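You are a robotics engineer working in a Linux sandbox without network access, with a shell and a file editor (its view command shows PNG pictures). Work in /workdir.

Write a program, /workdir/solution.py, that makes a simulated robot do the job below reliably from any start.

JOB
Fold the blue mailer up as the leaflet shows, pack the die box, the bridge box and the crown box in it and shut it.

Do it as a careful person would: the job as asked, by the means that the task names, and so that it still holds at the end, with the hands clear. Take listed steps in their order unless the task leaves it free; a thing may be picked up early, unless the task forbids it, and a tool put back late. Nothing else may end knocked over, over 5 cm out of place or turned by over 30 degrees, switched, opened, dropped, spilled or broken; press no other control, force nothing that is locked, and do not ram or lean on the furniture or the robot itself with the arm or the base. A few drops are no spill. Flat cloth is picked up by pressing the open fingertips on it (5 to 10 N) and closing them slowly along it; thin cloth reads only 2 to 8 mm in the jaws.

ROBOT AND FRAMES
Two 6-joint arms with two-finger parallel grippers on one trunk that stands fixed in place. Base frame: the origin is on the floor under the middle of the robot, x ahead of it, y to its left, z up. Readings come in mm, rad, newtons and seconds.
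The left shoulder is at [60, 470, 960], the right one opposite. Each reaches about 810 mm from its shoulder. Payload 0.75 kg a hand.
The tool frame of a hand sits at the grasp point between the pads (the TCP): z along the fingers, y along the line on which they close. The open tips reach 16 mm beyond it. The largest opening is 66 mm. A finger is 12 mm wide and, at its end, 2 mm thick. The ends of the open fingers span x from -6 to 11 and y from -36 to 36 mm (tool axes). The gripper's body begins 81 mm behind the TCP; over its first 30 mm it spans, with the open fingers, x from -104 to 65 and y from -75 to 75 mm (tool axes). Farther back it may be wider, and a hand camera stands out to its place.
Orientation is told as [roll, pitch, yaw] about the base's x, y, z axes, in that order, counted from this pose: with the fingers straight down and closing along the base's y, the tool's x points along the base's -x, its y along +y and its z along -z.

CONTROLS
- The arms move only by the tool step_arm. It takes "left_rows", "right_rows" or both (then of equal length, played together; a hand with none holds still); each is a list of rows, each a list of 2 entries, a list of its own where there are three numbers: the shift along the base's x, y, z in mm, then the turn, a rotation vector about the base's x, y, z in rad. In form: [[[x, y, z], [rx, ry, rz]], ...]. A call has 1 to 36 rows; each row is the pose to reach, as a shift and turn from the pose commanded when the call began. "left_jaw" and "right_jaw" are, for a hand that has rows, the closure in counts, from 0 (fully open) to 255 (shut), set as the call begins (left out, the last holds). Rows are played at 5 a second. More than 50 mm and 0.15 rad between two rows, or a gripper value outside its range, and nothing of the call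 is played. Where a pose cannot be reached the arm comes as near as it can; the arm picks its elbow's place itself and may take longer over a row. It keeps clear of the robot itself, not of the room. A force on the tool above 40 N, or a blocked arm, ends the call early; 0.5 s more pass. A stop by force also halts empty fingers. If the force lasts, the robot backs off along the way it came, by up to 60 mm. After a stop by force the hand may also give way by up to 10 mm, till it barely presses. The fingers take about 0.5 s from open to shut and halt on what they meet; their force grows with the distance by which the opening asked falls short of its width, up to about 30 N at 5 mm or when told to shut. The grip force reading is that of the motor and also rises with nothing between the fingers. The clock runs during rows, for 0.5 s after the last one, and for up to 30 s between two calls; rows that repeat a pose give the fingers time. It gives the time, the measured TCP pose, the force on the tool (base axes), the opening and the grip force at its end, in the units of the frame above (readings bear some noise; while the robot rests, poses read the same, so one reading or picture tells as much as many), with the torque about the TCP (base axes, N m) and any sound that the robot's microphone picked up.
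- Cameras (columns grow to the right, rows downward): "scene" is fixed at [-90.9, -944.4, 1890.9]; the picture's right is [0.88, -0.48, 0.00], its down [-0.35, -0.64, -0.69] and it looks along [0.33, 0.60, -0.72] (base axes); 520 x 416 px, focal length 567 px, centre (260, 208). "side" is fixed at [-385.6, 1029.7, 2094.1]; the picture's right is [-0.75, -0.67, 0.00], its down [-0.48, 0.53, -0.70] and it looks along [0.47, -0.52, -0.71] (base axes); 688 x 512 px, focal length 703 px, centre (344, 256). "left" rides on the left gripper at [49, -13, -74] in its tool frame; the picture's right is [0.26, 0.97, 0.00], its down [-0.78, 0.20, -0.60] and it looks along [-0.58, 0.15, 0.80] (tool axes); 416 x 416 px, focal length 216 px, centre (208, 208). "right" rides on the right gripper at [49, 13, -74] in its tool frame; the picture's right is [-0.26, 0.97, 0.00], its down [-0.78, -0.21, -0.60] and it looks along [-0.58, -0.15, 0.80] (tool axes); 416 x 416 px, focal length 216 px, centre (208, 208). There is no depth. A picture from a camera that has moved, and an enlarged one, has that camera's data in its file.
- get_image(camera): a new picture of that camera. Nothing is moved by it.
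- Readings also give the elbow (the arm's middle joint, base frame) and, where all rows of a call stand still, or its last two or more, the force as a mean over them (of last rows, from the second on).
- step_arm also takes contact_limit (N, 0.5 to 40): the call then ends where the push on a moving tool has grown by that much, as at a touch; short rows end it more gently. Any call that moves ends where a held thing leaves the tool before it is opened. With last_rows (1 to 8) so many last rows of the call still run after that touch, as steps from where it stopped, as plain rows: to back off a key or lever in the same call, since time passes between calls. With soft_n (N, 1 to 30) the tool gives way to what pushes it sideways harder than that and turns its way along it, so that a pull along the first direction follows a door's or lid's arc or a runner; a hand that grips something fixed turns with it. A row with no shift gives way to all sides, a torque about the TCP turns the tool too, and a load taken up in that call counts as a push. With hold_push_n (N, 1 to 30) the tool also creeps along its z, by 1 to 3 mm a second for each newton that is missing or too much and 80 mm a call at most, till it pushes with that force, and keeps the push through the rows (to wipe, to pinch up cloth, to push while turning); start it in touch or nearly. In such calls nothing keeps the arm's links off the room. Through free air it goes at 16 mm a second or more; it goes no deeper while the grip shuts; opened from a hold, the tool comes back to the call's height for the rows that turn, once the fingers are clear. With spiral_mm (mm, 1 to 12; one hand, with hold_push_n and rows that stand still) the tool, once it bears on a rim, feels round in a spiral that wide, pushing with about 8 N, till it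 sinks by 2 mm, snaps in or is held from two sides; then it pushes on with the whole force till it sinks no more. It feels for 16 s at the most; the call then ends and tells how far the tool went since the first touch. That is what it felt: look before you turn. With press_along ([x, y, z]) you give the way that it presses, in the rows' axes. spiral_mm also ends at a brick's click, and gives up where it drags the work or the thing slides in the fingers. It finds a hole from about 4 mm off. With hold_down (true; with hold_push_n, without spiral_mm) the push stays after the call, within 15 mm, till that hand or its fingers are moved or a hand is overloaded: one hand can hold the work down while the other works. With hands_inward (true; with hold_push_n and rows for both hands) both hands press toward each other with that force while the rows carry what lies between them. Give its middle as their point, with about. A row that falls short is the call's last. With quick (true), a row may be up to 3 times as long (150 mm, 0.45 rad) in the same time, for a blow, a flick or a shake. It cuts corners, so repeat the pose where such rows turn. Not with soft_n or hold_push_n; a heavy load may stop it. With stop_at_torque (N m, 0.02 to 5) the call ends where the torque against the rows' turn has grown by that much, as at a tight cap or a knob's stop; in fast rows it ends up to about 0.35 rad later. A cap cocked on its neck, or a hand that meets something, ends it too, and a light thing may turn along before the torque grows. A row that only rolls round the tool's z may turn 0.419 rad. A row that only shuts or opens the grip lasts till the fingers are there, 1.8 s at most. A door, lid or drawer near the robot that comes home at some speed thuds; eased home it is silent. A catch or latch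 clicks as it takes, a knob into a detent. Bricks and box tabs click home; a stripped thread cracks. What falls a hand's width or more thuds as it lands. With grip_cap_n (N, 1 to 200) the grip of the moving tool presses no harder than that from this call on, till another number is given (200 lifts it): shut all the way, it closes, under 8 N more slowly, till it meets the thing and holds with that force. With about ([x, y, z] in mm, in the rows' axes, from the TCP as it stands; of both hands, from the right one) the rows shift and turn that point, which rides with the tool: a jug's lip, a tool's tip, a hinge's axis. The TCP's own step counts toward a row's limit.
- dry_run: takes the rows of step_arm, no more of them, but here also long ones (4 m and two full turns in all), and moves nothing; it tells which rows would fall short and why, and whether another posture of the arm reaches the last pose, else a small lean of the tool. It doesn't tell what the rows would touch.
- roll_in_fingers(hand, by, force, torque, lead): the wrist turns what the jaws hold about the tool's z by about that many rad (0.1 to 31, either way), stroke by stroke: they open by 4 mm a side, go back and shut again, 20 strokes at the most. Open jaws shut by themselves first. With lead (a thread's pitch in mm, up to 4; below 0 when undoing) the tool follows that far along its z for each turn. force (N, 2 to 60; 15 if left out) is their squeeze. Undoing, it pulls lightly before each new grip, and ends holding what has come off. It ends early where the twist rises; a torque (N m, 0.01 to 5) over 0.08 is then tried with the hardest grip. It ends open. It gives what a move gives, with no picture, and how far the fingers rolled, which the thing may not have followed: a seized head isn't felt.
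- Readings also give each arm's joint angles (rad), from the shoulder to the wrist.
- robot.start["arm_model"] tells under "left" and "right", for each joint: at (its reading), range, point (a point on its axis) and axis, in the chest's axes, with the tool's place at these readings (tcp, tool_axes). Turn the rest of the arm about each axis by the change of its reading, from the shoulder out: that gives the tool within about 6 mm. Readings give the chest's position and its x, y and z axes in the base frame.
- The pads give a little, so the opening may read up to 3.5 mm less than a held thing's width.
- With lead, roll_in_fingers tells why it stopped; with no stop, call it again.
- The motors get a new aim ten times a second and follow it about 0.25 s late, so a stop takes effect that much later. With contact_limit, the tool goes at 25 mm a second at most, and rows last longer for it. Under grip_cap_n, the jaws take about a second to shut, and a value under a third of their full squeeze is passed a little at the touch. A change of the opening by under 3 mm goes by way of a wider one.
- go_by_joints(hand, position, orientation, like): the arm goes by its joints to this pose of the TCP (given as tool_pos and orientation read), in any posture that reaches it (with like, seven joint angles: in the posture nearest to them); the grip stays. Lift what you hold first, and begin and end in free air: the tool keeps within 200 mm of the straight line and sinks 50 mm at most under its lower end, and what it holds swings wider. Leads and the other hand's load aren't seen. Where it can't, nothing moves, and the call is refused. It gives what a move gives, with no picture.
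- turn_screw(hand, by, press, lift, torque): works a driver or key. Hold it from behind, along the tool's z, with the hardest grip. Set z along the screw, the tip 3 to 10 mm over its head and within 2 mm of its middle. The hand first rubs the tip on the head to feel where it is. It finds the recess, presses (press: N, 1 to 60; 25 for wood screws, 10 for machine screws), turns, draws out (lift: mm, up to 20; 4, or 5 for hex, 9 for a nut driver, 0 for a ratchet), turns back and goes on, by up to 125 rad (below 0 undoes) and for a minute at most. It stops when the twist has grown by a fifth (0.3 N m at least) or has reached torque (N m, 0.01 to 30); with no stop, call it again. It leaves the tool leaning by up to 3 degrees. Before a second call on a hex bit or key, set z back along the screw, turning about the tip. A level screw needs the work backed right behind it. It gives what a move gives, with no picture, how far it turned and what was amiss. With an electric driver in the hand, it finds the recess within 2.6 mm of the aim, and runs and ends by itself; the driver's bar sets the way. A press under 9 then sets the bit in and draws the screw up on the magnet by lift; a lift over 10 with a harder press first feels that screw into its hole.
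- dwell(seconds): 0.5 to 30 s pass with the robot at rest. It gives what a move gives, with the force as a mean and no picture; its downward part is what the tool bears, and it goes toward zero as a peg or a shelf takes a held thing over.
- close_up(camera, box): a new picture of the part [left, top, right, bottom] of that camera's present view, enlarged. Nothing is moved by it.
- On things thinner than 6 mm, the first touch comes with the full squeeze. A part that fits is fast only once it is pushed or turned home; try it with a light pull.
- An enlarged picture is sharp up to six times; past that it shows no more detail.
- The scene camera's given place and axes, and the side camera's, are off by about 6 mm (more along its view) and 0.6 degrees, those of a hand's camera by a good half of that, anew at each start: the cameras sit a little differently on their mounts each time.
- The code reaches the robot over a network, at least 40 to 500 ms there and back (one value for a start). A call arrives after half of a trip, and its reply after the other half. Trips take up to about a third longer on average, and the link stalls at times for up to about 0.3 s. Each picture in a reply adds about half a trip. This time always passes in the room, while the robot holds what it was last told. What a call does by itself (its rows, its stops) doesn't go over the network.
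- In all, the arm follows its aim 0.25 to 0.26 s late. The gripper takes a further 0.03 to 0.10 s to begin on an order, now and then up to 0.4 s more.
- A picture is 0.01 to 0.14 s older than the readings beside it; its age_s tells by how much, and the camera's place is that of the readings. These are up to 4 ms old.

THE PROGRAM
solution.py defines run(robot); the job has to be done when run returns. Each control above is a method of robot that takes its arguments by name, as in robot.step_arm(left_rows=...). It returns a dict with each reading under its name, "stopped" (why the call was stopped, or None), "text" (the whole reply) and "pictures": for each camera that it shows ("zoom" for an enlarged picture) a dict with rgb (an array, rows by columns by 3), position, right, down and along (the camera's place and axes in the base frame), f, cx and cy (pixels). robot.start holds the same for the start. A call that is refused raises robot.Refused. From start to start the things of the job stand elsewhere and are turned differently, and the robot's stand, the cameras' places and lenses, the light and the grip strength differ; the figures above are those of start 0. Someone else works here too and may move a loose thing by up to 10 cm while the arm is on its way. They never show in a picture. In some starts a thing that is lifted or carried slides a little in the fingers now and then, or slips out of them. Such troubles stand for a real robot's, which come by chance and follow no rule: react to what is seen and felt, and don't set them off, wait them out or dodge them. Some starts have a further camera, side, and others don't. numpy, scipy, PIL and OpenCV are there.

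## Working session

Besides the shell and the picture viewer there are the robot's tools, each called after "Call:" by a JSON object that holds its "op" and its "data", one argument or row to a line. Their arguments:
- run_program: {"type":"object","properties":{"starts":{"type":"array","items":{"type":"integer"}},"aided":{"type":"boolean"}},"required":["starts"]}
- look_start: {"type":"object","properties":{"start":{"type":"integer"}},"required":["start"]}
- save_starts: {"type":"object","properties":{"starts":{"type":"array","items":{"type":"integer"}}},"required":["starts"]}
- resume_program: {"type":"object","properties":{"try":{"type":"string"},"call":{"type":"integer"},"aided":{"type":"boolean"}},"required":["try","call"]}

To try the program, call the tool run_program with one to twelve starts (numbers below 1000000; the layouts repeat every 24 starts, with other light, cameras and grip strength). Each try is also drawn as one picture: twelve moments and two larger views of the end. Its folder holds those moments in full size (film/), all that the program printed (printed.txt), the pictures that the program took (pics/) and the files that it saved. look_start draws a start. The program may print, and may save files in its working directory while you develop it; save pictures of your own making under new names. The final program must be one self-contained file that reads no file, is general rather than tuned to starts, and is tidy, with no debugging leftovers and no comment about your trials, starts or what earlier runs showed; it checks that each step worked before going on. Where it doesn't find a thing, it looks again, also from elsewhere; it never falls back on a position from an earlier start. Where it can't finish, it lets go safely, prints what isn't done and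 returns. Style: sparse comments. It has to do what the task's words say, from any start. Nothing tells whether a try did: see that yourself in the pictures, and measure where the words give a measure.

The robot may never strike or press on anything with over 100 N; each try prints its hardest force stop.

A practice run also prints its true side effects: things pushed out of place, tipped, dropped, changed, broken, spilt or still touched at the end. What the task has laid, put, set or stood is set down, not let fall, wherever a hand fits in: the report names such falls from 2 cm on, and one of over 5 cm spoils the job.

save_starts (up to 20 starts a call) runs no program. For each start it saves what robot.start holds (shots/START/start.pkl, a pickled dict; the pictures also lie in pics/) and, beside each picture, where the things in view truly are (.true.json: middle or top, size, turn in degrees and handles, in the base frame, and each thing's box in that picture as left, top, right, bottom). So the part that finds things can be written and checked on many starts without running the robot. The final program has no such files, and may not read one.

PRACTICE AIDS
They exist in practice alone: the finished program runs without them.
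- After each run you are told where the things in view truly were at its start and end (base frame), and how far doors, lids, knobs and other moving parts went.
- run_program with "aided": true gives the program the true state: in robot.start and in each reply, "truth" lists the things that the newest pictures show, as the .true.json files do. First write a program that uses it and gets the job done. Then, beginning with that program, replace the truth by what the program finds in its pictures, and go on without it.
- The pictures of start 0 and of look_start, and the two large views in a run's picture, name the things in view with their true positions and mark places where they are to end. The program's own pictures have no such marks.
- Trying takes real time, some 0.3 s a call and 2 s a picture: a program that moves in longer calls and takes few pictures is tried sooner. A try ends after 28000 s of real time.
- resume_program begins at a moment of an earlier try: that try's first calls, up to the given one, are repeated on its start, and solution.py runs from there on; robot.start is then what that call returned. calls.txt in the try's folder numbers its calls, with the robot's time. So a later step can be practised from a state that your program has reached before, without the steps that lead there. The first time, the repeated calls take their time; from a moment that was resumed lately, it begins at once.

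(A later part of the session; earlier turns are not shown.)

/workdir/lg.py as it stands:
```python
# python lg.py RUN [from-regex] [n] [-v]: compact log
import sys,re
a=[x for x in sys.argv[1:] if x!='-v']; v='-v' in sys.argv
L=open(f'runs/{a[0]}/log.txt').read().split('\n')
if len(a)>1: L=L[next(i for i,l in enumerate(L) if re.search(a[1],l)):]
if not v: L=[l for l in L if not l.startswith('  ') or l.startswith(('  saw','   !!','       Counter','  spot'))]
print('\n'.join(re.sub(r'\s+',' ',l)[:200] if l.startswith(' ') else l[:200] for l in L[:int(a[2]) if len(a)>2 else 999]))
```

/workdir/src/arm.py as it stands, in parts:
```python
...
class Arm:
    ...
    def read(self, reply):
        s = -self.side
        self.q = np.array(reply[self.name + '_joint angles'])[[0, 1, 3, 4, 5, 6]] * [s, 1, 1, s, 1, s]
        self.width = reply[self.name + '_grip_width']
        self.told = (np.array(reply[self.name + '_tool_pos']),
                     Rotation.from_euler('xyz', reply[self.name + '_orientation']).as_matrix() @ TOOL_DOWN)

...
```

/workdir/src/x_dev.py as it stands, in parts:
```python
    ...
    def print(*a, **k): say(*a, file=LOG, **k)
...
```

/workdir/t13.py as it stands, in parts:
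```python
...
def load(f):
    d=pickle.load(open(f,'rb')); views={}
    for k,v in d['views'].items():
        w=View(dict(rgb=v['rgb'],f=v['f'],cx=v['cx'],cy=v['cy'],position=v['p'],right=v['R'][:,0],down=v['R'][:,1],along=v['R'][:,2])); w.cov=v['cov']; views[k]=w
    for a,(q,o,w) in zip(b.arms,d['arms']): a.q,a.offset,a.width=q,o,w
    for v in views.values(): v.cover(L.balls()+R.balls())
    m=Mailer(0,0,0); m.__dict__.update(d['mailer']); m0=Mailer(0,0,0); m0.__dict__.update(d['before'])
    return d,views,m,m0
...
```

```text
truly, at the start (base frame, mm): blue mailer middle [378.0, 190.0, 741.0], turned -88.0 degrees; die box middle [286.0, -123.0, 755.0], turned 85.0 degrees; blue mailer inside top [382.0, 191.0, 743.0], turned -88.0 degrees; bridge box middle [370.0, -139.0, 754.0], turned 79.0 degrees; crown box middle [448.0, -154.0, 754.0], turned 73.0 degrees; dispatch board middle [365.0, -138.0, 742.0], turned 79.0 degrees; blue mailer right inner wall middle [385.0, -2.0, 741.0], turned to 0.0 degrees (shut 90.0, open 0.0); blue mailer right wall top middle [383.0, 34.0, 741.0], turned to 0.0 degrees (shut 90.0, open 0.0); blue mailer front wall middle [290.0, 188.0, 741.0], turned to 0.0 degrees (shut 90.0, open 0.0); blue mailer right outer wall middle [382.0, 70.0, 741.0], turned to -0.0 degrees (shut 90.0, open 0.0); blue mailer right front ear middle [294.0, 78.0, 741.0], turned to -0.0 degrees (shut 90.0, open 0.0); blue mailer left front ear middle [287.0, 298.0, 741.0], turned to -0.0 degrees (shut 90.0, open 0.0); blue mailer right back ear middle [470.0, 83.0, 741.0], turned to 0.0 degrees (shut 90.0, open 0.0); blue mailer left outer wall middle [375.0, 311.0, 741.0], turned to -0.0 degrees (shut 90.0, open 0.0); blue mailer back wall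 middle [468.0, 193.0, 741.0], turned to -0.0 degrees (shut 90.0, open 0.0); blue mailer left wall top middle [373.0, 347.0, 741.0], turned to 0.0 degrees (shut 90.0, open 0.0)
truly, at the end (base frame, mm): blue mailer middle [440.0, 116.0, 741.0], turned -114.0 degrees; die box middle [470.0, 152.0, 753.0], turned -115.0 degrees; blue mailer inside top [443.0, 114.0, 743.0], turned -114.0 degrees; bridge box middle [400.0, 100.0, 752.0], turned 66.0 degrees; crown box middle [446.0, 85.0, 752.0], turned 66.0 degrees; folded teal shirt middle [479.0, 693.0, 769.0], turned -89.0 degrees; folded teal shirt middle [486.0, 696.0, 749.0], turned -91.0 degrees; dispatch board middle [362.0, -168.0, 742.0], turned 89.0 degrees; blue mailer left front ear middle [442.0, 208.0, 775.0], turned to 89.4 degrees (shut 90.0, open 0.0); blue mailer left wall top middle [474.0, 194.0, 807.0], turned to 86.7 degrees (shut 90.0, open 0.0); blue mailer left lid wing middle [475.0, 183.0, 821.0], turned to 93.0 degrees (shut 90.0, open 0.0); blue mailer left outer wall middle [476.0, 197.0, 774.0], turned to 89.5 degrees (shut 90.0, open 0.0); blue mailer left inner wall middle [473.0, 190.0, 775.0], turned to 92.7 degrees (shut 90.0, open 0.0); blue mailer tuck flap middle [392.0, 137.0, 875.0], turned to 34.9 degrees (shut 90.0, open 0.0); blue mailer left back ear middle [506.0, 179.0, 775.0], turned to 89.4 degrees (shut 90.0, open 0.0); blue mailer front wall middle [385.0, 140.0, 773.0], turned to 83.8 degrees (shut 90.0, open 0.0)
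truly, parts that move: blue mailer right inner wall turns from 90 (shut) to 0 (open) degrees: 0 at the start, 0 to 109.9 on the way, 93 at the end; blue mailer right wall top turns from 90 (shut) to 0 (open) degrees: 0 at the start, -0.9 to 90.3 on the way, 86.4 at the end; blue mailer front wall turns from 90 (shut) to 0 (open) degrees: 0 at the start, 0 to 88.2 on the way, 83.8 at the end; blue mailer right outer wall turns from 90 (shut) to 0 (open) degrees: -0 at the start, -2 to 90.5 on the way, 89.5 at the end; blue mailer right front ear turns from 90 (shut) to 0 (open) degrees: -0 at the start, -135.3 to 161.1 on the way, 89.4 at the end; blue mailer left front ear turns from 90 (shut) to 0 (open) degrees: -0 at the start, -0 to 157.2 on the way, 89.4 at the end; blue mailer right back ear turns from 90 (shut) to 0 (open) degrees: 0 at the start, -1 to 169.6 on the way, 89.4 at the end; blue mailer left outer wall turns from 90 (shut) to 0 (open) degrees: -0 at the start, -0.2 to 90.6 on the way, 89.5 at the end
FAILED 899 Trouble('could not shut the lid') {'push the board aside': 2, 'raise the left inner wall': 2, 'let go of the mailer': 4, 'steady the mailer from the left': 2, 'shut the lid': 9}
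```

```bash
cd /workdir; cat m1.txt | cut -c1-110 | sed -E "s/'press the [a-z]* side home': 3,? ?//g; s/push the board //g" | cut -c1-60 | tr '\n' ';'; cat > fr.sh <<'E'
for r in runs/$1_*; do [ -f $r/log.txt ] && awk -v r=$(basename $r) '/^[a-z]/{if(f){print r, prev0, "|", ch, "|", last; f=0}} /^  saw/{last=$0; prev=$5" "$6" "$7" "$8} /^fold the front wall/{f=1; ch=""; prev0=prev} f&&/other at/{ch=$0}' $r/log.txt; done | sed -E 's/ +/ /g; s/saw z[0-9]+ #[0-9]+ t[0-9]+//; s/>\[[^]]*\] x\[[^]]*\] other at//; s/ x\[[^]]*\] gap [0-9]+//; s/e\[[^]|]*\] [-0-9.]+ [0-9.]+//; s/[0-9]*_start//; s/ e\[[^|]*\|/|/; s/left //' | cut -c1-150
E
echo; bash fr.sh 117 | head -60
```

```text
0 ok 963 {'aside': 2, 'push the ;1 ok 922 {'aside': 1, } {'fold the;2 ok 879 {'aside': 1, } {};3 ok 1048 {'aside': 3, 'push the;4 ok 868 {} {};5 ok 883 {} {'fold the right back ear': ['hands 2;6 ok 992 {'aside': 4, 'push the ;7 ok 903 {'aside': 1, 'push the ;8 ok 883 {} {};9 ok 870 {} {};10 ok 865 {} {};11 ok 858 {} {};12 ok 856 {} {};13 ok 911 {'aside': 1, } {};14 ok 904 {'aside': 1, 'push the;15 ok 878 {'aside': 1, } {};16 ok 860 {} {};17 ok 877 {'aside': 1, } {'fold th;18 ok 863 {} {'fold the right back ear': ['hands ;19 ok 1039 {'aside': 3, 'push th;20 ok 878 {'aside': 1, } {};21 ok 1018 {'aside': 2, 'push th;22 ok 858 {} {};23 ok 881 {'aside': 1, } {};
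26 [415.3 142.8] 9.7| z[0.17, 0.0, -0.98][ 20. -175. 3.6] z[0.22, 0.36, -0.91] |  [419.2 143.6] 8.6  fr=70(68)
27 [409.7 149.3] 4.9| z[0.17, 0.17, -0.97][ 20. -175. 4.] z[0.22, 0.45, -0.87] |  [411.6 149.5] 4.8  fr=33(10)
27 [411.6 149.5] 4.8| z[0.17, -0.0, -0.98][ 20. -175. 3.6] z[0.18, 0.38, -0.91] |  [464.3 138.2] -11.9  fr=31(22)
27 [412.6 153.8] 8.1| z[0.17, -0.0, -0.98][ 20. -175. 3.6] z[0.21, 0.37, -0.91] |  [467.1 145.3] -8.7  fr=31(22)
27 [412.8 152.6] 8.0| z[0.17, -0.0, -0.98][ 20. -175. 3.6] z[0.21, 0.37, -0.91] |  [414.6 153.6] 8.0  fr=31(10)
27 [414.6 153.6] 8.0| z[0.17, -0.0, -0.98][ 20. -175. 3.6] z[0.21, 0.37, -0.91] |  [465.5 149.3] -7.4  fr=31(22)
27 [414.2 152.2] 7.9| z[0.17, 0.0, -0.98][ 20. -175. 3.6] z[0.21, 0.37, -0.91] |  [415.2 152.3] 7.7  fr=31(10)
27 [415.2 152.3] 7.7| z[0.25, 0.17, -0.95][ 20. -175. 3.6] z[0.21, 0.37, -0.91] |  [416.2 153. ] 7.7  fr=33(10)
27 [416.2 153. ] 7.7 | z[0.25, 0.17, -0.95][ 20. -175. 3.6] z[0.21, 0.37, -0.91] |  [472.6 144.2] -10.5  fr=33(17)
28 [416.9 146.9] 11.5| z[0.17, -0.0, -0.98][ 20. -175. 3.6] z[0.24, 0.35, -0.91] |  [421.4 147.5] 10.6  fr=69(67)
29 [412.7 146.7] 2.1| z[0.26, 0.0, -0.97][ 20. -175. 3.6] z[0.16, 0.39, -0.91] |  [447.4 142.5] -8.0  fr=37
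29 [410.6 151.1] 8.1| z[0.17, 0.0, -0.98][ 20. -175. 3.6] z[0.21, 0.37, -0.91] |  [445.2 150.2] -1.9  fr=40
29 [412.7 150.3] 8.3| z[0.25, 0.17, -0.95][ 20. -175. 3.6] z[0.21, 0.37, -0.91] |  [450. 148.5] -2.7  fr=40
29 [411.7 149.5] 8.0| z[0.25, 0.17, -0.95][ 20. -175. 3.6] z[0.21, 0.37, -0.91] |  [447.4 149. ] -2.8  fr=41
29 [412.3 150.4] 8.0| z[0.25, 0.17, -0.95][ 20. -175. 3.6] z[0.21, 0.37, -0.91] |  [448.9 149.6] -2.9  fr=41
29 [414.8 150. ] 8.1 | z[0.26, 0.0, -0.97][ 20. -175. 3.6] z[0.21, 0.37, -0.91] |  [450.3 148.6] -2.4  fr=41
29 [412.5 150. ] 8.1 | z[0.26, 0.0, -0.97][ 20. -175. 3.6] z[0.21, 0.37, -0.91] |  [449.9 147.6] -3.0  fr=41
29 [415.3 149.5] 8.2| z[0.26, 0.0, -0.97][ 20. -175. 3.6] z[0.21, 0.37, -0.91] |  [450.7 148.1] -2.2  fr=41
30 [422.6 149. ] 7.1 | z[0.26, 0.0, -0.97][ 20. -175. 3.6] z[0.21, 0.37, -0.91] |  [453.9 147.9] -2.3  fr=34
30 [415.1 150.5] 8.1| z[0.25, 0.17, -0.95][ 20. -175. 3.6] z[0.21, 0.37, -0.91] |  [451.3 149.7] -2.6  fr=37
30 [413.8 151. ] 8.2 | z[0.25, 0.17, -0.95][ 20. -175. 3.6] z[0.21, 0.37, -0.91] |  [449.2 149.1] -2.7  fr=39
30 [412.8 150.5] 8.1| z[0.25, 0.17, -0.95][ 20. -175. 3.6] z[0.21, 0.37, -0.91] |  [446.7 148.1] -2.5  fr=41
30 [413.4 151.5] 8.1| z[0.26, -0.0, -0.97][ 20. -175. 3.6] z[0.21, 0.37, -0.91] |  [449.8 150.8] -2.9  fr=41
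30 [412.2 151.3] 7.8| z[0.25, 0.17, -0.95][ 20. -175. 3.6] z[0.21, 0.37, -0.91] |  [446.6 150.7] -2.6  fr=42
30 [414.4 149.4] 8.1| z[0.26, -0.0, -0.97][ 20. -175. 3.6] z[0.21, 0.37, -0.91] |  [450.5 147.4] -3.0  fr=42
30 [415.1 150.1] 8.2| z[0.26, -0.0, -0.97][ 20. -175. 3.6] z[0.21, 0.37, -0.91] |  [450.8 147.7] -3.2  fr=42
32 [418. 161.3] 3.9| z[0.26, 0.0, -0.97][ 20. -175. 4.4] z[0.4, 0.41, -0.82] |  [422.7 163.8] 3.1  fr=69(67)
33 [406.3 144.5] 8.8| z[0.15, 0.5, -0.85][ 20. -175. 5.] z[0.36, 0.61, -0.71] |  [411.2 146. ] 7.4  fr=69(66)
36 [412.3 162.4] 7.0| z[0.17, 0.0, -0.98][ 20. -175. 3.6] z[0.19, 0.38, -0.91] |  [419.1 163.9] 5.3  fr=68(65)
39 [409.6 153.8] 8.2| z[0.15, 0.5, -0.85][ 20. -175. 5.] z[0.35, 0.62, -0.71] |  [416.8 154.2] 6.0  fr=68(66)
43 [411.9 148.2] 10.2| z[0.17, 0.17, -0.97][ 20. -175. 3.6] z[0.22, 0.36, -0.91] |  [416.9 148.3] 8.8  fr=69(67)
45 [407.4 152.3] 7.8| z[0.15, 0.5, -0.85][ 20. -175. 5.] z[0.34, 0.62, -0.71] |  [414.2 152.7] 5.6  fr=69(66)
48 [415.9 150.8] 6.2| z[0.25, 0.17, -0.95][ 20. -175. 3.6] z[0.2, 0.37, -0.91] |  [450.3 147.6] -4.5  fr=35
48 [410.8 149.3] 7.5| z[0.17, 0.0, -0.98][ 20. -175. 3.6] z[0.2, 0.37, -0.91] |  [443.8 148. ] -2.6  fr=39
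48 [410.7 148.7] 7.9| z[0.17, 0.0, -0.98][ 20. -175. 3.6] z[0.21, 0.37, -0.91] |  [442.3 147.6] -2.0 
48 [411.7 150.5] 7.8| z[0.25, 0.17, -0.95][ 20. -175. 3.6] z[0.21, 0.37, -0.91] |  [446.7 150.1] -2.4  fr=43
48 [412.7 150.9] 7.9| z[0.26, 0.0, -0.97][ 20. -175. 3.6] z[0.21, 0.37, -0.91] |  [447.5 151. ] -2.4  fr=45
48 [411.5 149.4] 7.9| z[0.26, 0.0, -0.97][ 20. -175. 3.6] z[0.21, 0.37, -0.91] |  [418.9 150.1] 5.9  fr=67(64)
```

```bash
cd /workdir; python lg.py 117_start39 '^shut the lid' 25 -v | cut -c1-170;  python lg.py 117_start43 '^shut the lid' 24 -v | cut -c1-170; python lg.py 117_start45 '^shut the lid' 20 -v | cut -c1-170
```

```text
shut the lid
 pinned #646 at[ 1.5 -88. 67.4] e[ 1.5 -4.5 0.6] F[ 3. 5. 25.] w0.2 [358.0, 124.0, 745.0] -0.9 83.7
 left z[-0.0, -0.28, -0.96]>[-0.05, -0.28, -0.96] x[-0. 1. -0.3] other at[ 0. -83.5 66.9] z[-0.0, 0.62, -0.79] x[-1. 0. 0.] gap 27
 in #649 at[ 88.2 13. 208.1] e[ 0.9 3. -2. ] F[11. -8. 1.] w66.1 [358.0, 124.0, 745.0] 1.1 44.5 83.7
 in #651 at[ 70.2 13.3 197.2] e[3.4 3.3 0.5] F[10. -8. 1.] w66.0 [358.0, 124.0, 745.0] 9.7 53.9 83.8
 in #653 at[ 35.6 13.1 179.2] e[3.6 3.1 1.4] F[ 8. -7. 3.] w66.0 [356.0, 122.0, 742.0] 22.9 65.0 83.8
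 in #655 at[ 13.4 11.5 161.8] e[3. 1.5 2.4] F[ 6. -7. 2.] w66.1 [356.0, 122.0, 742.0] 35.4 69.8 83.8
 settled #657 at[ 10.3 10.6 159.6] e[-0.2 0.6 0.2] F[1. 2. 5.] w66.1 [356.0, 122.0, 742.0] 37.2 69.0 83.8
 in #659 at[ -7.9 8.8 136.6] e[-3.9 -1.2 -0.3] F[1. 0. 6.] w66.1 [356.0, 121.0, 742.0] 50.2 72.3 83.9
 settled #663 at[ -4.8 8.4 138.8] e[-0.7 -1.6 1.9] F[-4. 2. -2.] w66.1 [357.0, 121.0, 742.0] 48.2 73.7 83.8
 in #665 at[ -8.6 7.8 114.9] e[ 1.4 -2.2 2.4] F[-2. -1. 7.] w66.1 [357.0, 121.0, 741.0] 57.9 94.7 None
 settled #667 at[-10.1 8.9 111.1] e[-0.2 -1.1 -1.5] F[-3. -0. 5.] w66.1 [357.0, 121.0, 741.0] 59.7 94.7 None
 in #669 at[-7.9 9.5 97.1] e[ 1.4 -0.5 -0.7] F[-2. -1. 7.] w66.1 [357.0, 121.0, 741.0] 66.8 111.1 None
 settled #670 at[-7.9 9.5 97.1] e[ 1.4 -0.5 -0.7] F[-2. -1. 7.] w66.1 [357.0, 121.0, 741.0] 66.8 111.1 None
 in #672 at[-7. 13.4 86.1] e[ 7.2 3.4 -0.6] F[ 4. -8. -1.] w66.1 [357.0, 121.0, 741.0] 64.4 116.2 None
 in #674 at[-9.6 13.9 78.5] e[9.6 3.9 0.3] F[ 0. -2. 6.] w66.1 [357.0, 121.0, 741.0] 67.3 115.6 None
 in #676 at[-11.9 12.5 79.2] e[5.1 2.5 9.5] F[-12. 16. 21.] w66.2 [359.0, 121.0, 741.0] 83.7 102.5 None
 free #678 at[-66.4 10.7 217.5] e[ 0.6 0.7 -2.1] F[ 2. 1. -6.] w66.1 [359.0, 121.0, 742.0] 47.0 66.9
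 guesses [914, 1054, 1065]
 saw z40 #684 t1178 [363.3 122.7] 6.6 e[ 1.3 -0.3 0.5] 0.6 0.49 li=47 tu=44(68)
shut the lid
 pinned #690 at[ -7.6 -112.8 22.4] e[ -7.6 -29.3 -44.4] F[1. 1. 2.] w0.2 [362.0, 123.0, 741.0] 46.6 83.8
 left z[-0.0, -0.28, -0.96]>[-0.05, -0.28, -0.96] x[-0. 1. -0.3] other at[ 0. -83.5 66.9] z[-0.0, 0.62, -0.79] x[-1. -0. 0.] gap 27
 in #693 at[-17.5 13.2 151.2] e[ 4.6 3.2 -0. ] F[ 1. -1. 4.] w66.1 [362.0, 123.0, 741.0] 46.6 67.0 None
 settled #696 at[-21.7 9.7 149.8] e[ 0.3 -0.3 -1.4] F[ 1. 0. -6.] w66.1 [362.0, 123.0, 741.0] 46.6 67.0 None
shut the lid
 pinned #690 at[ -2.3 -87.3 67.2] e[-2.3 -3.8 0.4] F[-2. 0. 28.] w0.0 [355.0, 120.0, 746.0] -0.9 83.6
 left z[-0.0, -0.28, -0.96]>[-0.05, -0.28, -0.96] x[-0. 1. -0.3] other at[ 0. -83.5 66.9] z[-0.0, 0.62, -0.79] x[-1. -0. 0.] gap 27
 in #693 at[ 86.8 11.7 207.8] e[ 1. 1.7 -2.3] F[12. -9. 1.] w65.8 [355.0, 119.0, 745.0] 1.9 44.2 83.7
 in #695 at[ 68.9 12.9 197.3] e[3.5 2.9 0.5] F[ 9. -8. 2.] w65.7 [355.0, 119.0, 745.0] 8.5 56.8 83.8
 in #697 at[ 50.8 20.1 187.5] e[20.1 10.1 9.6] F[12. -2. 7.] w65.3 [353.0, 118.0, 741.0] 14.4 62.6 83.8
 free #699 at[100.4 11.7 215. ] e[-0.4 1.7 -1.8] F[-10. 9. -3.] w65.9 [353.0, 118.0, 742.0] 1.4 45.8
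 guesses [850, 981, 961]
 saw z41 #705 t1185 [355.3 130.5] 11.2 e[ 10.3 -22.5 0.5] 0.2 0.19 li=48 tu=43(71)
 guesses [1372, 1415, 1540]
 saw z42 #705 t1185 [349.3 154.6] 11.4 e[4.3 1.6 0.5] 0.4 0.50 tu=72
shut the lid
 pinned #710 at[ -8.8 -114.1 18.5] e[ -8.8 -30.6 -48.4] F[1. 1. 2.] w0.0 [338.0, 172.0, 741.0] 26.3 83.9
 left z[0.0, -0.28, -0.96]>[-0.05, -0.28, -0.96] x[-0. 1. -0.3] other at[ -0. -83.5 66.9] z[0.0, 0.62, -0.79] x[-1. -0. -0.] gap 27
 in #713 at[-13.8 9.9 137.5] e[ 2.1 -0.1 1.7] F[-0. -3. 6.] w65.6 [385.0, 170.0, 741.0] 56.9 46.1 None
 settled #715 at[-14.8 10.5 135.2] e[ 1.2 0.5 -0.6] F[1. 0. 4.] w65.9 [386.0, 171.0, 741.0] 58.4 46.1 None
 in #717 at[-18.1 10.9 127.4] e[ 2.5 0.9 -0.5] F[ 1. -0. 7.] w65.8 [387.0, 171.0, 741.0] 62.9 46.1 None
 settled #720 at[-19. 11.1 126.4] e[ 1.5 1.1 -1.6] F[ 3. -4. -3.] w66.1 [387.0, 171.0, 741.0] 63.5 46.1 None
 in #722 at[-9.2 11.9 97.6] e[ 3. 1.9 -0.5] F[ 1. -2. 5.] w66.0 [410.0, 175.0, 741.0] 78.7 46.1 None
 settled #725 at[-11.6 11. 97.4] e[ 0.5 1. -0.7] F[-1. 7. 2.] w66.1 [410.0, 175.0, 741.0] 78.4 46.1 None
 in #727 at[-11.2 11.3 88.6] e[5.9 1.3 1.6] F[ 5. -8. -1.] w66.1 [412.0, 175.0, 741.0] 79.1 46.1 None
 in #729 at[-14.5 13.9 79.8] e[7.6 3.9 1.3] F[ 2. -1. 6.] w66.1 [413.0, 176.0, 741.0] 79.9 46.1 None
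 in #731 at[-15. 11.1 74.2] e[2.1 1.1 4.6] F[-5. 8. 15.] w65.2 [421.0, 173.0, 741.0] 90.4 32.4 None
 free #733 at[-67.5 10. 217.7] e[-0.5 -0. -1.9] F[ 1. 2. -5.] w66.1 [421.0, 173.0, 741.0] 53.3 39.8
shut the lid
 pinned #680 at[ -0.4 -88.2 68.1] e[-0.4 -4.7 1.3] F[-5. -4. 29.] w0.0 [361.0, 127.0, 745.0] -1.0 83.6
 left z[0.0, -0.28, -0.96]>[-0.05, -0.28, -0.96] x[-0. 1. -0.3] other at[ -0. -83.5 66.9] z[0.0, 0.62, -0.79] x[-1. -0. -0.] gap 27
 in #683 at[ 89.1 12.4 208.1] e[ 1.1 2.4 -1.9] F[11. -9. 1.] w66.2 [361.0, 127.0, 745.0] 1.7 43.3 83.7
 in #685 at[ 69.6 12.4 197.2] e[1.9 2.4 0.4] F[10. -7. 1.] w66.1 [361.0, 127.0, 744.0] 9.6 55.6 83.7
 in #687 at[ 35.7 14.4 177.9] e[3.5 4.4 0.1] F[ 7. -7. 3.] w66.1 [360.0, 127.0, 744.0] 24.7 65.9 83.8
 in #689 at[ 11. 11.2 160.2] e[0.3 1.2 0.8] F[ 6. -5. 1.] w66.1 [360.0, 127.0, 743.0] 38.2 66.4 83.8
 settled #690 at[ 11. 11.2 160.2] e[0.3 1.2 0.8] F[ 6. -5. 1.] w66.1 [360.0, 127.0, 743.0] 38.2 66.1 83.8
 in #692 at[ -4.8 10.7 136.3] e[-1. 0.7 -0.6] F[0. 1. 7.] w66.2 [360.0, 127.0, 743.0] 50.7 71.4 83.8
 settled #693 at[ -4.8 10.7 136.3] e[-1. 0.7 -0.6] F[0. 1. 7.] w66.2 [360.0, 127.0, 743.0] 50.7 71.4 83.8
 in #695 at[-10.9 11. 112.5] e[-1.2 1. 0. ] F[-2. -0. 5.] w66.2 [361.0, 127.0, 743.0] 60.1 84.9 None
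 settled #696 at[-10.9 11. 112.5] e[-1.2 1. 0. ] F[-2. -0. 5.] w66.2 [361.0, 127.0, 743.0] 60.1 84.9 None
 in #698 at[-8.8 11.2 98.8] e[0.2 1.2 1.1] F[-3. -1. 7.] w66.2 [361.0, 127.0, 742.0] 66.7 98.9 None
 settled #699 at[-8.8 11.2 98.8] e[0.2 1.2 1.1] F[-3. -1. 7.] w66.2 [361.0, 127.0, 742.0] 66.8 98.9 None
 in #701 at[-10.2 12.3 86.8] e[3.8 2.3 0.1] F[ 3. -7. -2.] w66.2 [362.0, 126.0, 742.0] 75.4 101.6 None
 in #703 at[-14.7 12.5 79. ] e[4.3 2.5 0.8] F[-2. -1. 6.] w66.2 [362.0, 126.0, 742.0] 81.7 97.4 None
 in #705 at[-16.6 13.5 68.1] e[ 0.5 3.5 -1.6] F[-6. 7. 5.] w66.1 [362.0, 126.0, 741.0] 98.6 80.0 None
 free #707 at[-67.3 10. 219.1] e[-0.3 -0. -0.5] F[ 1. 0. -6.] w66.2 [362.0, 126.0, 742.0] 98.6 80.0
 guesses [1102, 956, 765]
 saw z41 #713 t1156 [361.7 128.6] 5.2 e[-0.3 -1.4 0.5] 0.2 0.56 li=97 tu=74(80)
```

```bash
cd /workdir; python lg.py 117_start43 '^fold the tuck' 22 -v | grep -v "z\[\|entry\|resync" | cut -c1-150; echo; python lg.py 117_start39 '^fold the left wing' 8 -v | grep "saw" | cut -c1-150; echo; for f in runs/11[67]_*/log.txt; do grep -B2 -m1 "pinned" $f | grep -v "^shut" | sed -E 's/ +/ /g; s/saw z[0-9]+ #[0-9]+ t[0-9]+//; s/pinned #[0-9]+ at\[[^]]*\]//; s/ 0\.[0-9][0-9].*//; s/\] [-0-9.]+ [0-9.]+$/]/' | tr '\n' ' '; echo; done | grep .; python lg.py 117_start27 '^raise the front' 9 -v | grep -v excess | cut -c1-150
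```

```text
fold the tuck flap
 tuck #627 at[ 52.1 -55.2 175.9] e[-4.2 2.8 0.8] F[-3. -2. 4.] w2.0 [360.0, 130.0, 741.0] 89.4 0.9 83.6
 saw z35 #635 t1064 [364.1 134. ] 5.4 e[ 4.1 4. -0.5] 0.4 0.52 tu=47(44)
fold the right wing
 pushed #639 at[ 69. -29.1 120.1] e[-4.1 2.7 -0.7] F[-10. -9. 4.] w0.2 [362.0, 133.0, 741.0] 172.0 -6.7 83.5
 saw z36 #645 t1086 [366.3 135.7] 6.3 e[ 4.3 3.7 -0.5] 0.3 0.61 rw=90
let go of the mailer
 saw z37 #654 t1102 [357.4 123. ] 2.9 e[4.4 1. 0.5] -0.1 0.63
steady the mailer from the right
 saw z38 #664 t1117 [363.6 129.9] 4.8 e[3.6 1.9 0.5] -0.2 0.56
fold the left wing
 pushed #668 at[ 74. 32. 118.9] e[-1.5 0.1 -1.6] F[-9. 5. 3.] w0.1 [363.0, 127.0, 741.0] 172.0 -9.4 83.4
 saw z39 #674 t1137 [367.2 129. ] 2.9 e[4.2 2. 0.5] -0.1 0.53 lw=90(93)
let go of the mailer
 saw z40 #683 t1153 [359.5 124.1] 7.9 e[4.5 4.1 0.5] -0.1 0.55
shut the lid
 pinned #690 at[ -2.3 -87.3 67.2] e[-2.3 -3.8 0.4] F[-2. 0. 28.] w0.0 [355.0, 120.0, 746.0] -0.9 83.6
 in #693 at[ 86.8 11.7 207.8] e[ 1. 1.7 -2.3] F[12. -9. 1.] w65.8 [355.0, 119.0, 745.0] 1.9 44.2 83.7

 saw z38 #630 t1103 [366.4 129.1] 3.1 e[ 1.4 1.1 -0.5] 0.1 0.52 lw=91(94)
 saw z39 #639 t1120 [359.7 127.6] 7.3 e[1.7 2.6 0.5] 0.3 0.67

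  [358.2 128.1] 6.9 e[-0.8 -2.9 0.5] -1.1   e[ 1.5 -5.8 -0. ] F[ 5. 6. 26.] w0.0 [359.0, 131.0, 747.0] 
  [358.9 126.2] 9.0 e[5.9 0.2 0.5] -0.0   e[ 0.2 -3.2 1.7] F[-1. 1. 30.] w0.0 [353.0, 126.0, 744.0] 
  [358.8 132.7] 7.3 e[-2.2 -2.3 0.5] -0.7   e[ 1. -3.3 0.3] F[ 2. 2. 27.] w0.0 [361.0, 135.0, 745.0] 
  [360.4 125.5] 8.0 e[ 5.4 -1.5 0.5] -0.0   e[-0.8 -4.7 0.1] F[-3. -0. 29.] w0.2 [355.0, 128.0, 746.0] 
  [360.5 121.2] 7.5 e[-5.5 -0.8 0.5] 0.5   e[-0.6 -5.4 -1.4] F[ 5. 6. 25.] w0.0 [366.0, 122.0, 746.0] 
  [362. 130.3] 6.2 e[-0. -2.7 0.5] 0.2   e[ 0.7 -3.6 1.1] F[ 2. 4. 25.] w0.0 [362.0, 133.0, 745.0] 
  [361.1 129.4] 5.2 e[ 1.1 -0.6 0.5] -0.8   e[ 2.5 -6. 0.8] F[-2. -1. 26.] w0.0 [360.0, 130.0, 746.0] 
  [358.4 123.5] 8.9 e[4.4 0.5 0.5] -0.1   e[-0.4 -7.3 -0.7] F[-5. -3. 29.] w0.1 [355.0, 123.0, 746.0] 
  [358.2 130.3] 6.0 e[ 6.2 -7.7 0.5] -1.0   e[ 0.3 -6.2 -0.7] F[ 0. 2. 27.] w0.2 [352.0, 138.0, 745.0] 
  [360.1 124.7] 8.1 e[5.1 4.7 0.5] 1.1   e[-0.7 -5.7 0.2] F[-0. 4. 29.] w0.0 [355.0, 119.0, 745.0] 
  [360.6 125.3] 6.3 e[-4.4 2.3 0.5] 0.3   e[ 0.7 -6.5 -1. ] F[-2. -1. 29.] w0.0 [365.0, 122.0, 747.0] 
  [358.9 126.9] 7.3 e[2.9 3.9 0.5] 0.3   e[ 0.3 -4.1 2.8] F[-5. -2. 28.] w0.0 [356.0, 123.0, 744.0] 
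  [359.7 127.6] 7.3 e[1.7 2.6 0.5] 0.3   e[ 1.5 -4.5 0.6] F[ 3. 5. 25.] w0.2 [358.0, 124.0, 745.0] 
  [359.5 124.1] 7.9 e[4.5 4.1 0.5] -0.1   e[-2.3 -3.8 0.4] F[-2. 0. 28.] w0.0 [355.0, 120.0, 746.0] 
  [360. 127.6] 5.9 e[0. 0.6 0.5] -0.1   e[-0.4 -4.7 1.3] F[-5. -4. 29.] w0.0 [361.0, 127.0, 745.0] 
  [358.1 124.3] 6.9 e[0.1 5.3 0.5] 0.9   e[ 1.7 -6.1 1.1] F[-2. 1. 29.] w0.1 [358.0, 119.0, 746.0] 
raise the front wall
 shut #243 at[-90.5 24.9 3.1] e[ 1.2 -0.1 2.9] F[ 1. -1. 34.] w63.1 [410.0, 153.0, 742.0] 0.1
 half #245 at[-77.8 26.1 13.1] e[10.7 1.1 0.3] F[-15. 5. 28.] w62.8 [419.0, 149.0, 741.0] 17.4
 flip #247 at[-67.9 25. 28.9] e[10.4 0. 1.1] F[-7. 3. 22.] w62.2 [419.0, 149.0, 741.0] 49.0
 resync left [0.3 0.3 1.1 0. ]
 guesses [3508, 3507]
 saw z11 #254 t432 [409.7 149.3] 4.9 e[ 1.7 -0.7 -0.5] -1.1 0.79 fr=21
fold the front wall
```

```bash
cd /workdir; grep -n "wing" src/model.py; for f in runs/11[67]_*; do python - $f <<'E'
import sys,glob,pickle,re
d=sys.argv[1]; L=open(d+'/log.txt').read()
if 'pinned' in L:
    z=re.findall(r'saw z(\d+)',L[:L.index('pinned')])
    out={}
    for k in z[-6:]:
        T=pickle.load(open(f'{d}/v{int(k):02d}.pkl','rb'))['truth']
        for s in ('left','right'):
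            if f'blue mailer {s} lid wing' in T: out[s]=T[f'blue mailer {s} lid wing']['now']
    print(d[5:],out,[l.split()[-3] for l in L.split('\n') if l.startswith('  pushed')][2:])
E
done 2>&1 | tail -20
```

```text
19:    wing = [(125.0, 76.7), (126.5, 86.6), (129.9, 96.5), (135.8, 105.8), (144.8, 114.5), (156.4, 124),
33:        out['wing', s] = ('lid', (0, 76.7 * s), (0, s), side(wing))
116_start10 {'right': 88.8, 'left': 91.2} ['169.7', '172.0']
116_start11 {'right': 90.4, 'left': 91.9} ['171.4', '172.0']
116_start17 {'right': 89.9, 'left': 92.3} ['169.0', '172.0']
116_start25 {'right': 87.3, 'left': 92.2} ['164.3', '172.0']
116_start31 {'right': 90.6, 'left': 91.2} ['172.0', '172.0']
116_start38 {'right': 90.2, 'left': 91.3} ['172.0', '172.0']
116_start51 {'right': 90.8, 'left': 91.8} ['172.0', '172.0']
117_start26 {'right': 90.4, 'left': 92.4} ['170.4', '172.0']
117_start28 {'right': 89.6, 'left': 91.1} ['170.8', '172.0']
117_start32 {'right': 91.6, 'left': 93.5} ['170.0', '172.0']
117_start33 {'right': 91.0, 'left': 94.9} ['167.3', '172.0']
117_start36 {'right': 89.8, 'left': 91.2} ['172.0', '172.0']
117_start39 {'right': 91.2, 'left': 93.4} ['169.9', '172.0']
117_start43 {'right': 92.1, 'left': 92.6} ['172.0', '172.0']
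117_start45 {'right': 90.0, 'left': 92.6} ['169.2', '172.0']
117_start48 {'right': 89.6, 'left': 90.5} ['171.8', '172.0']
```

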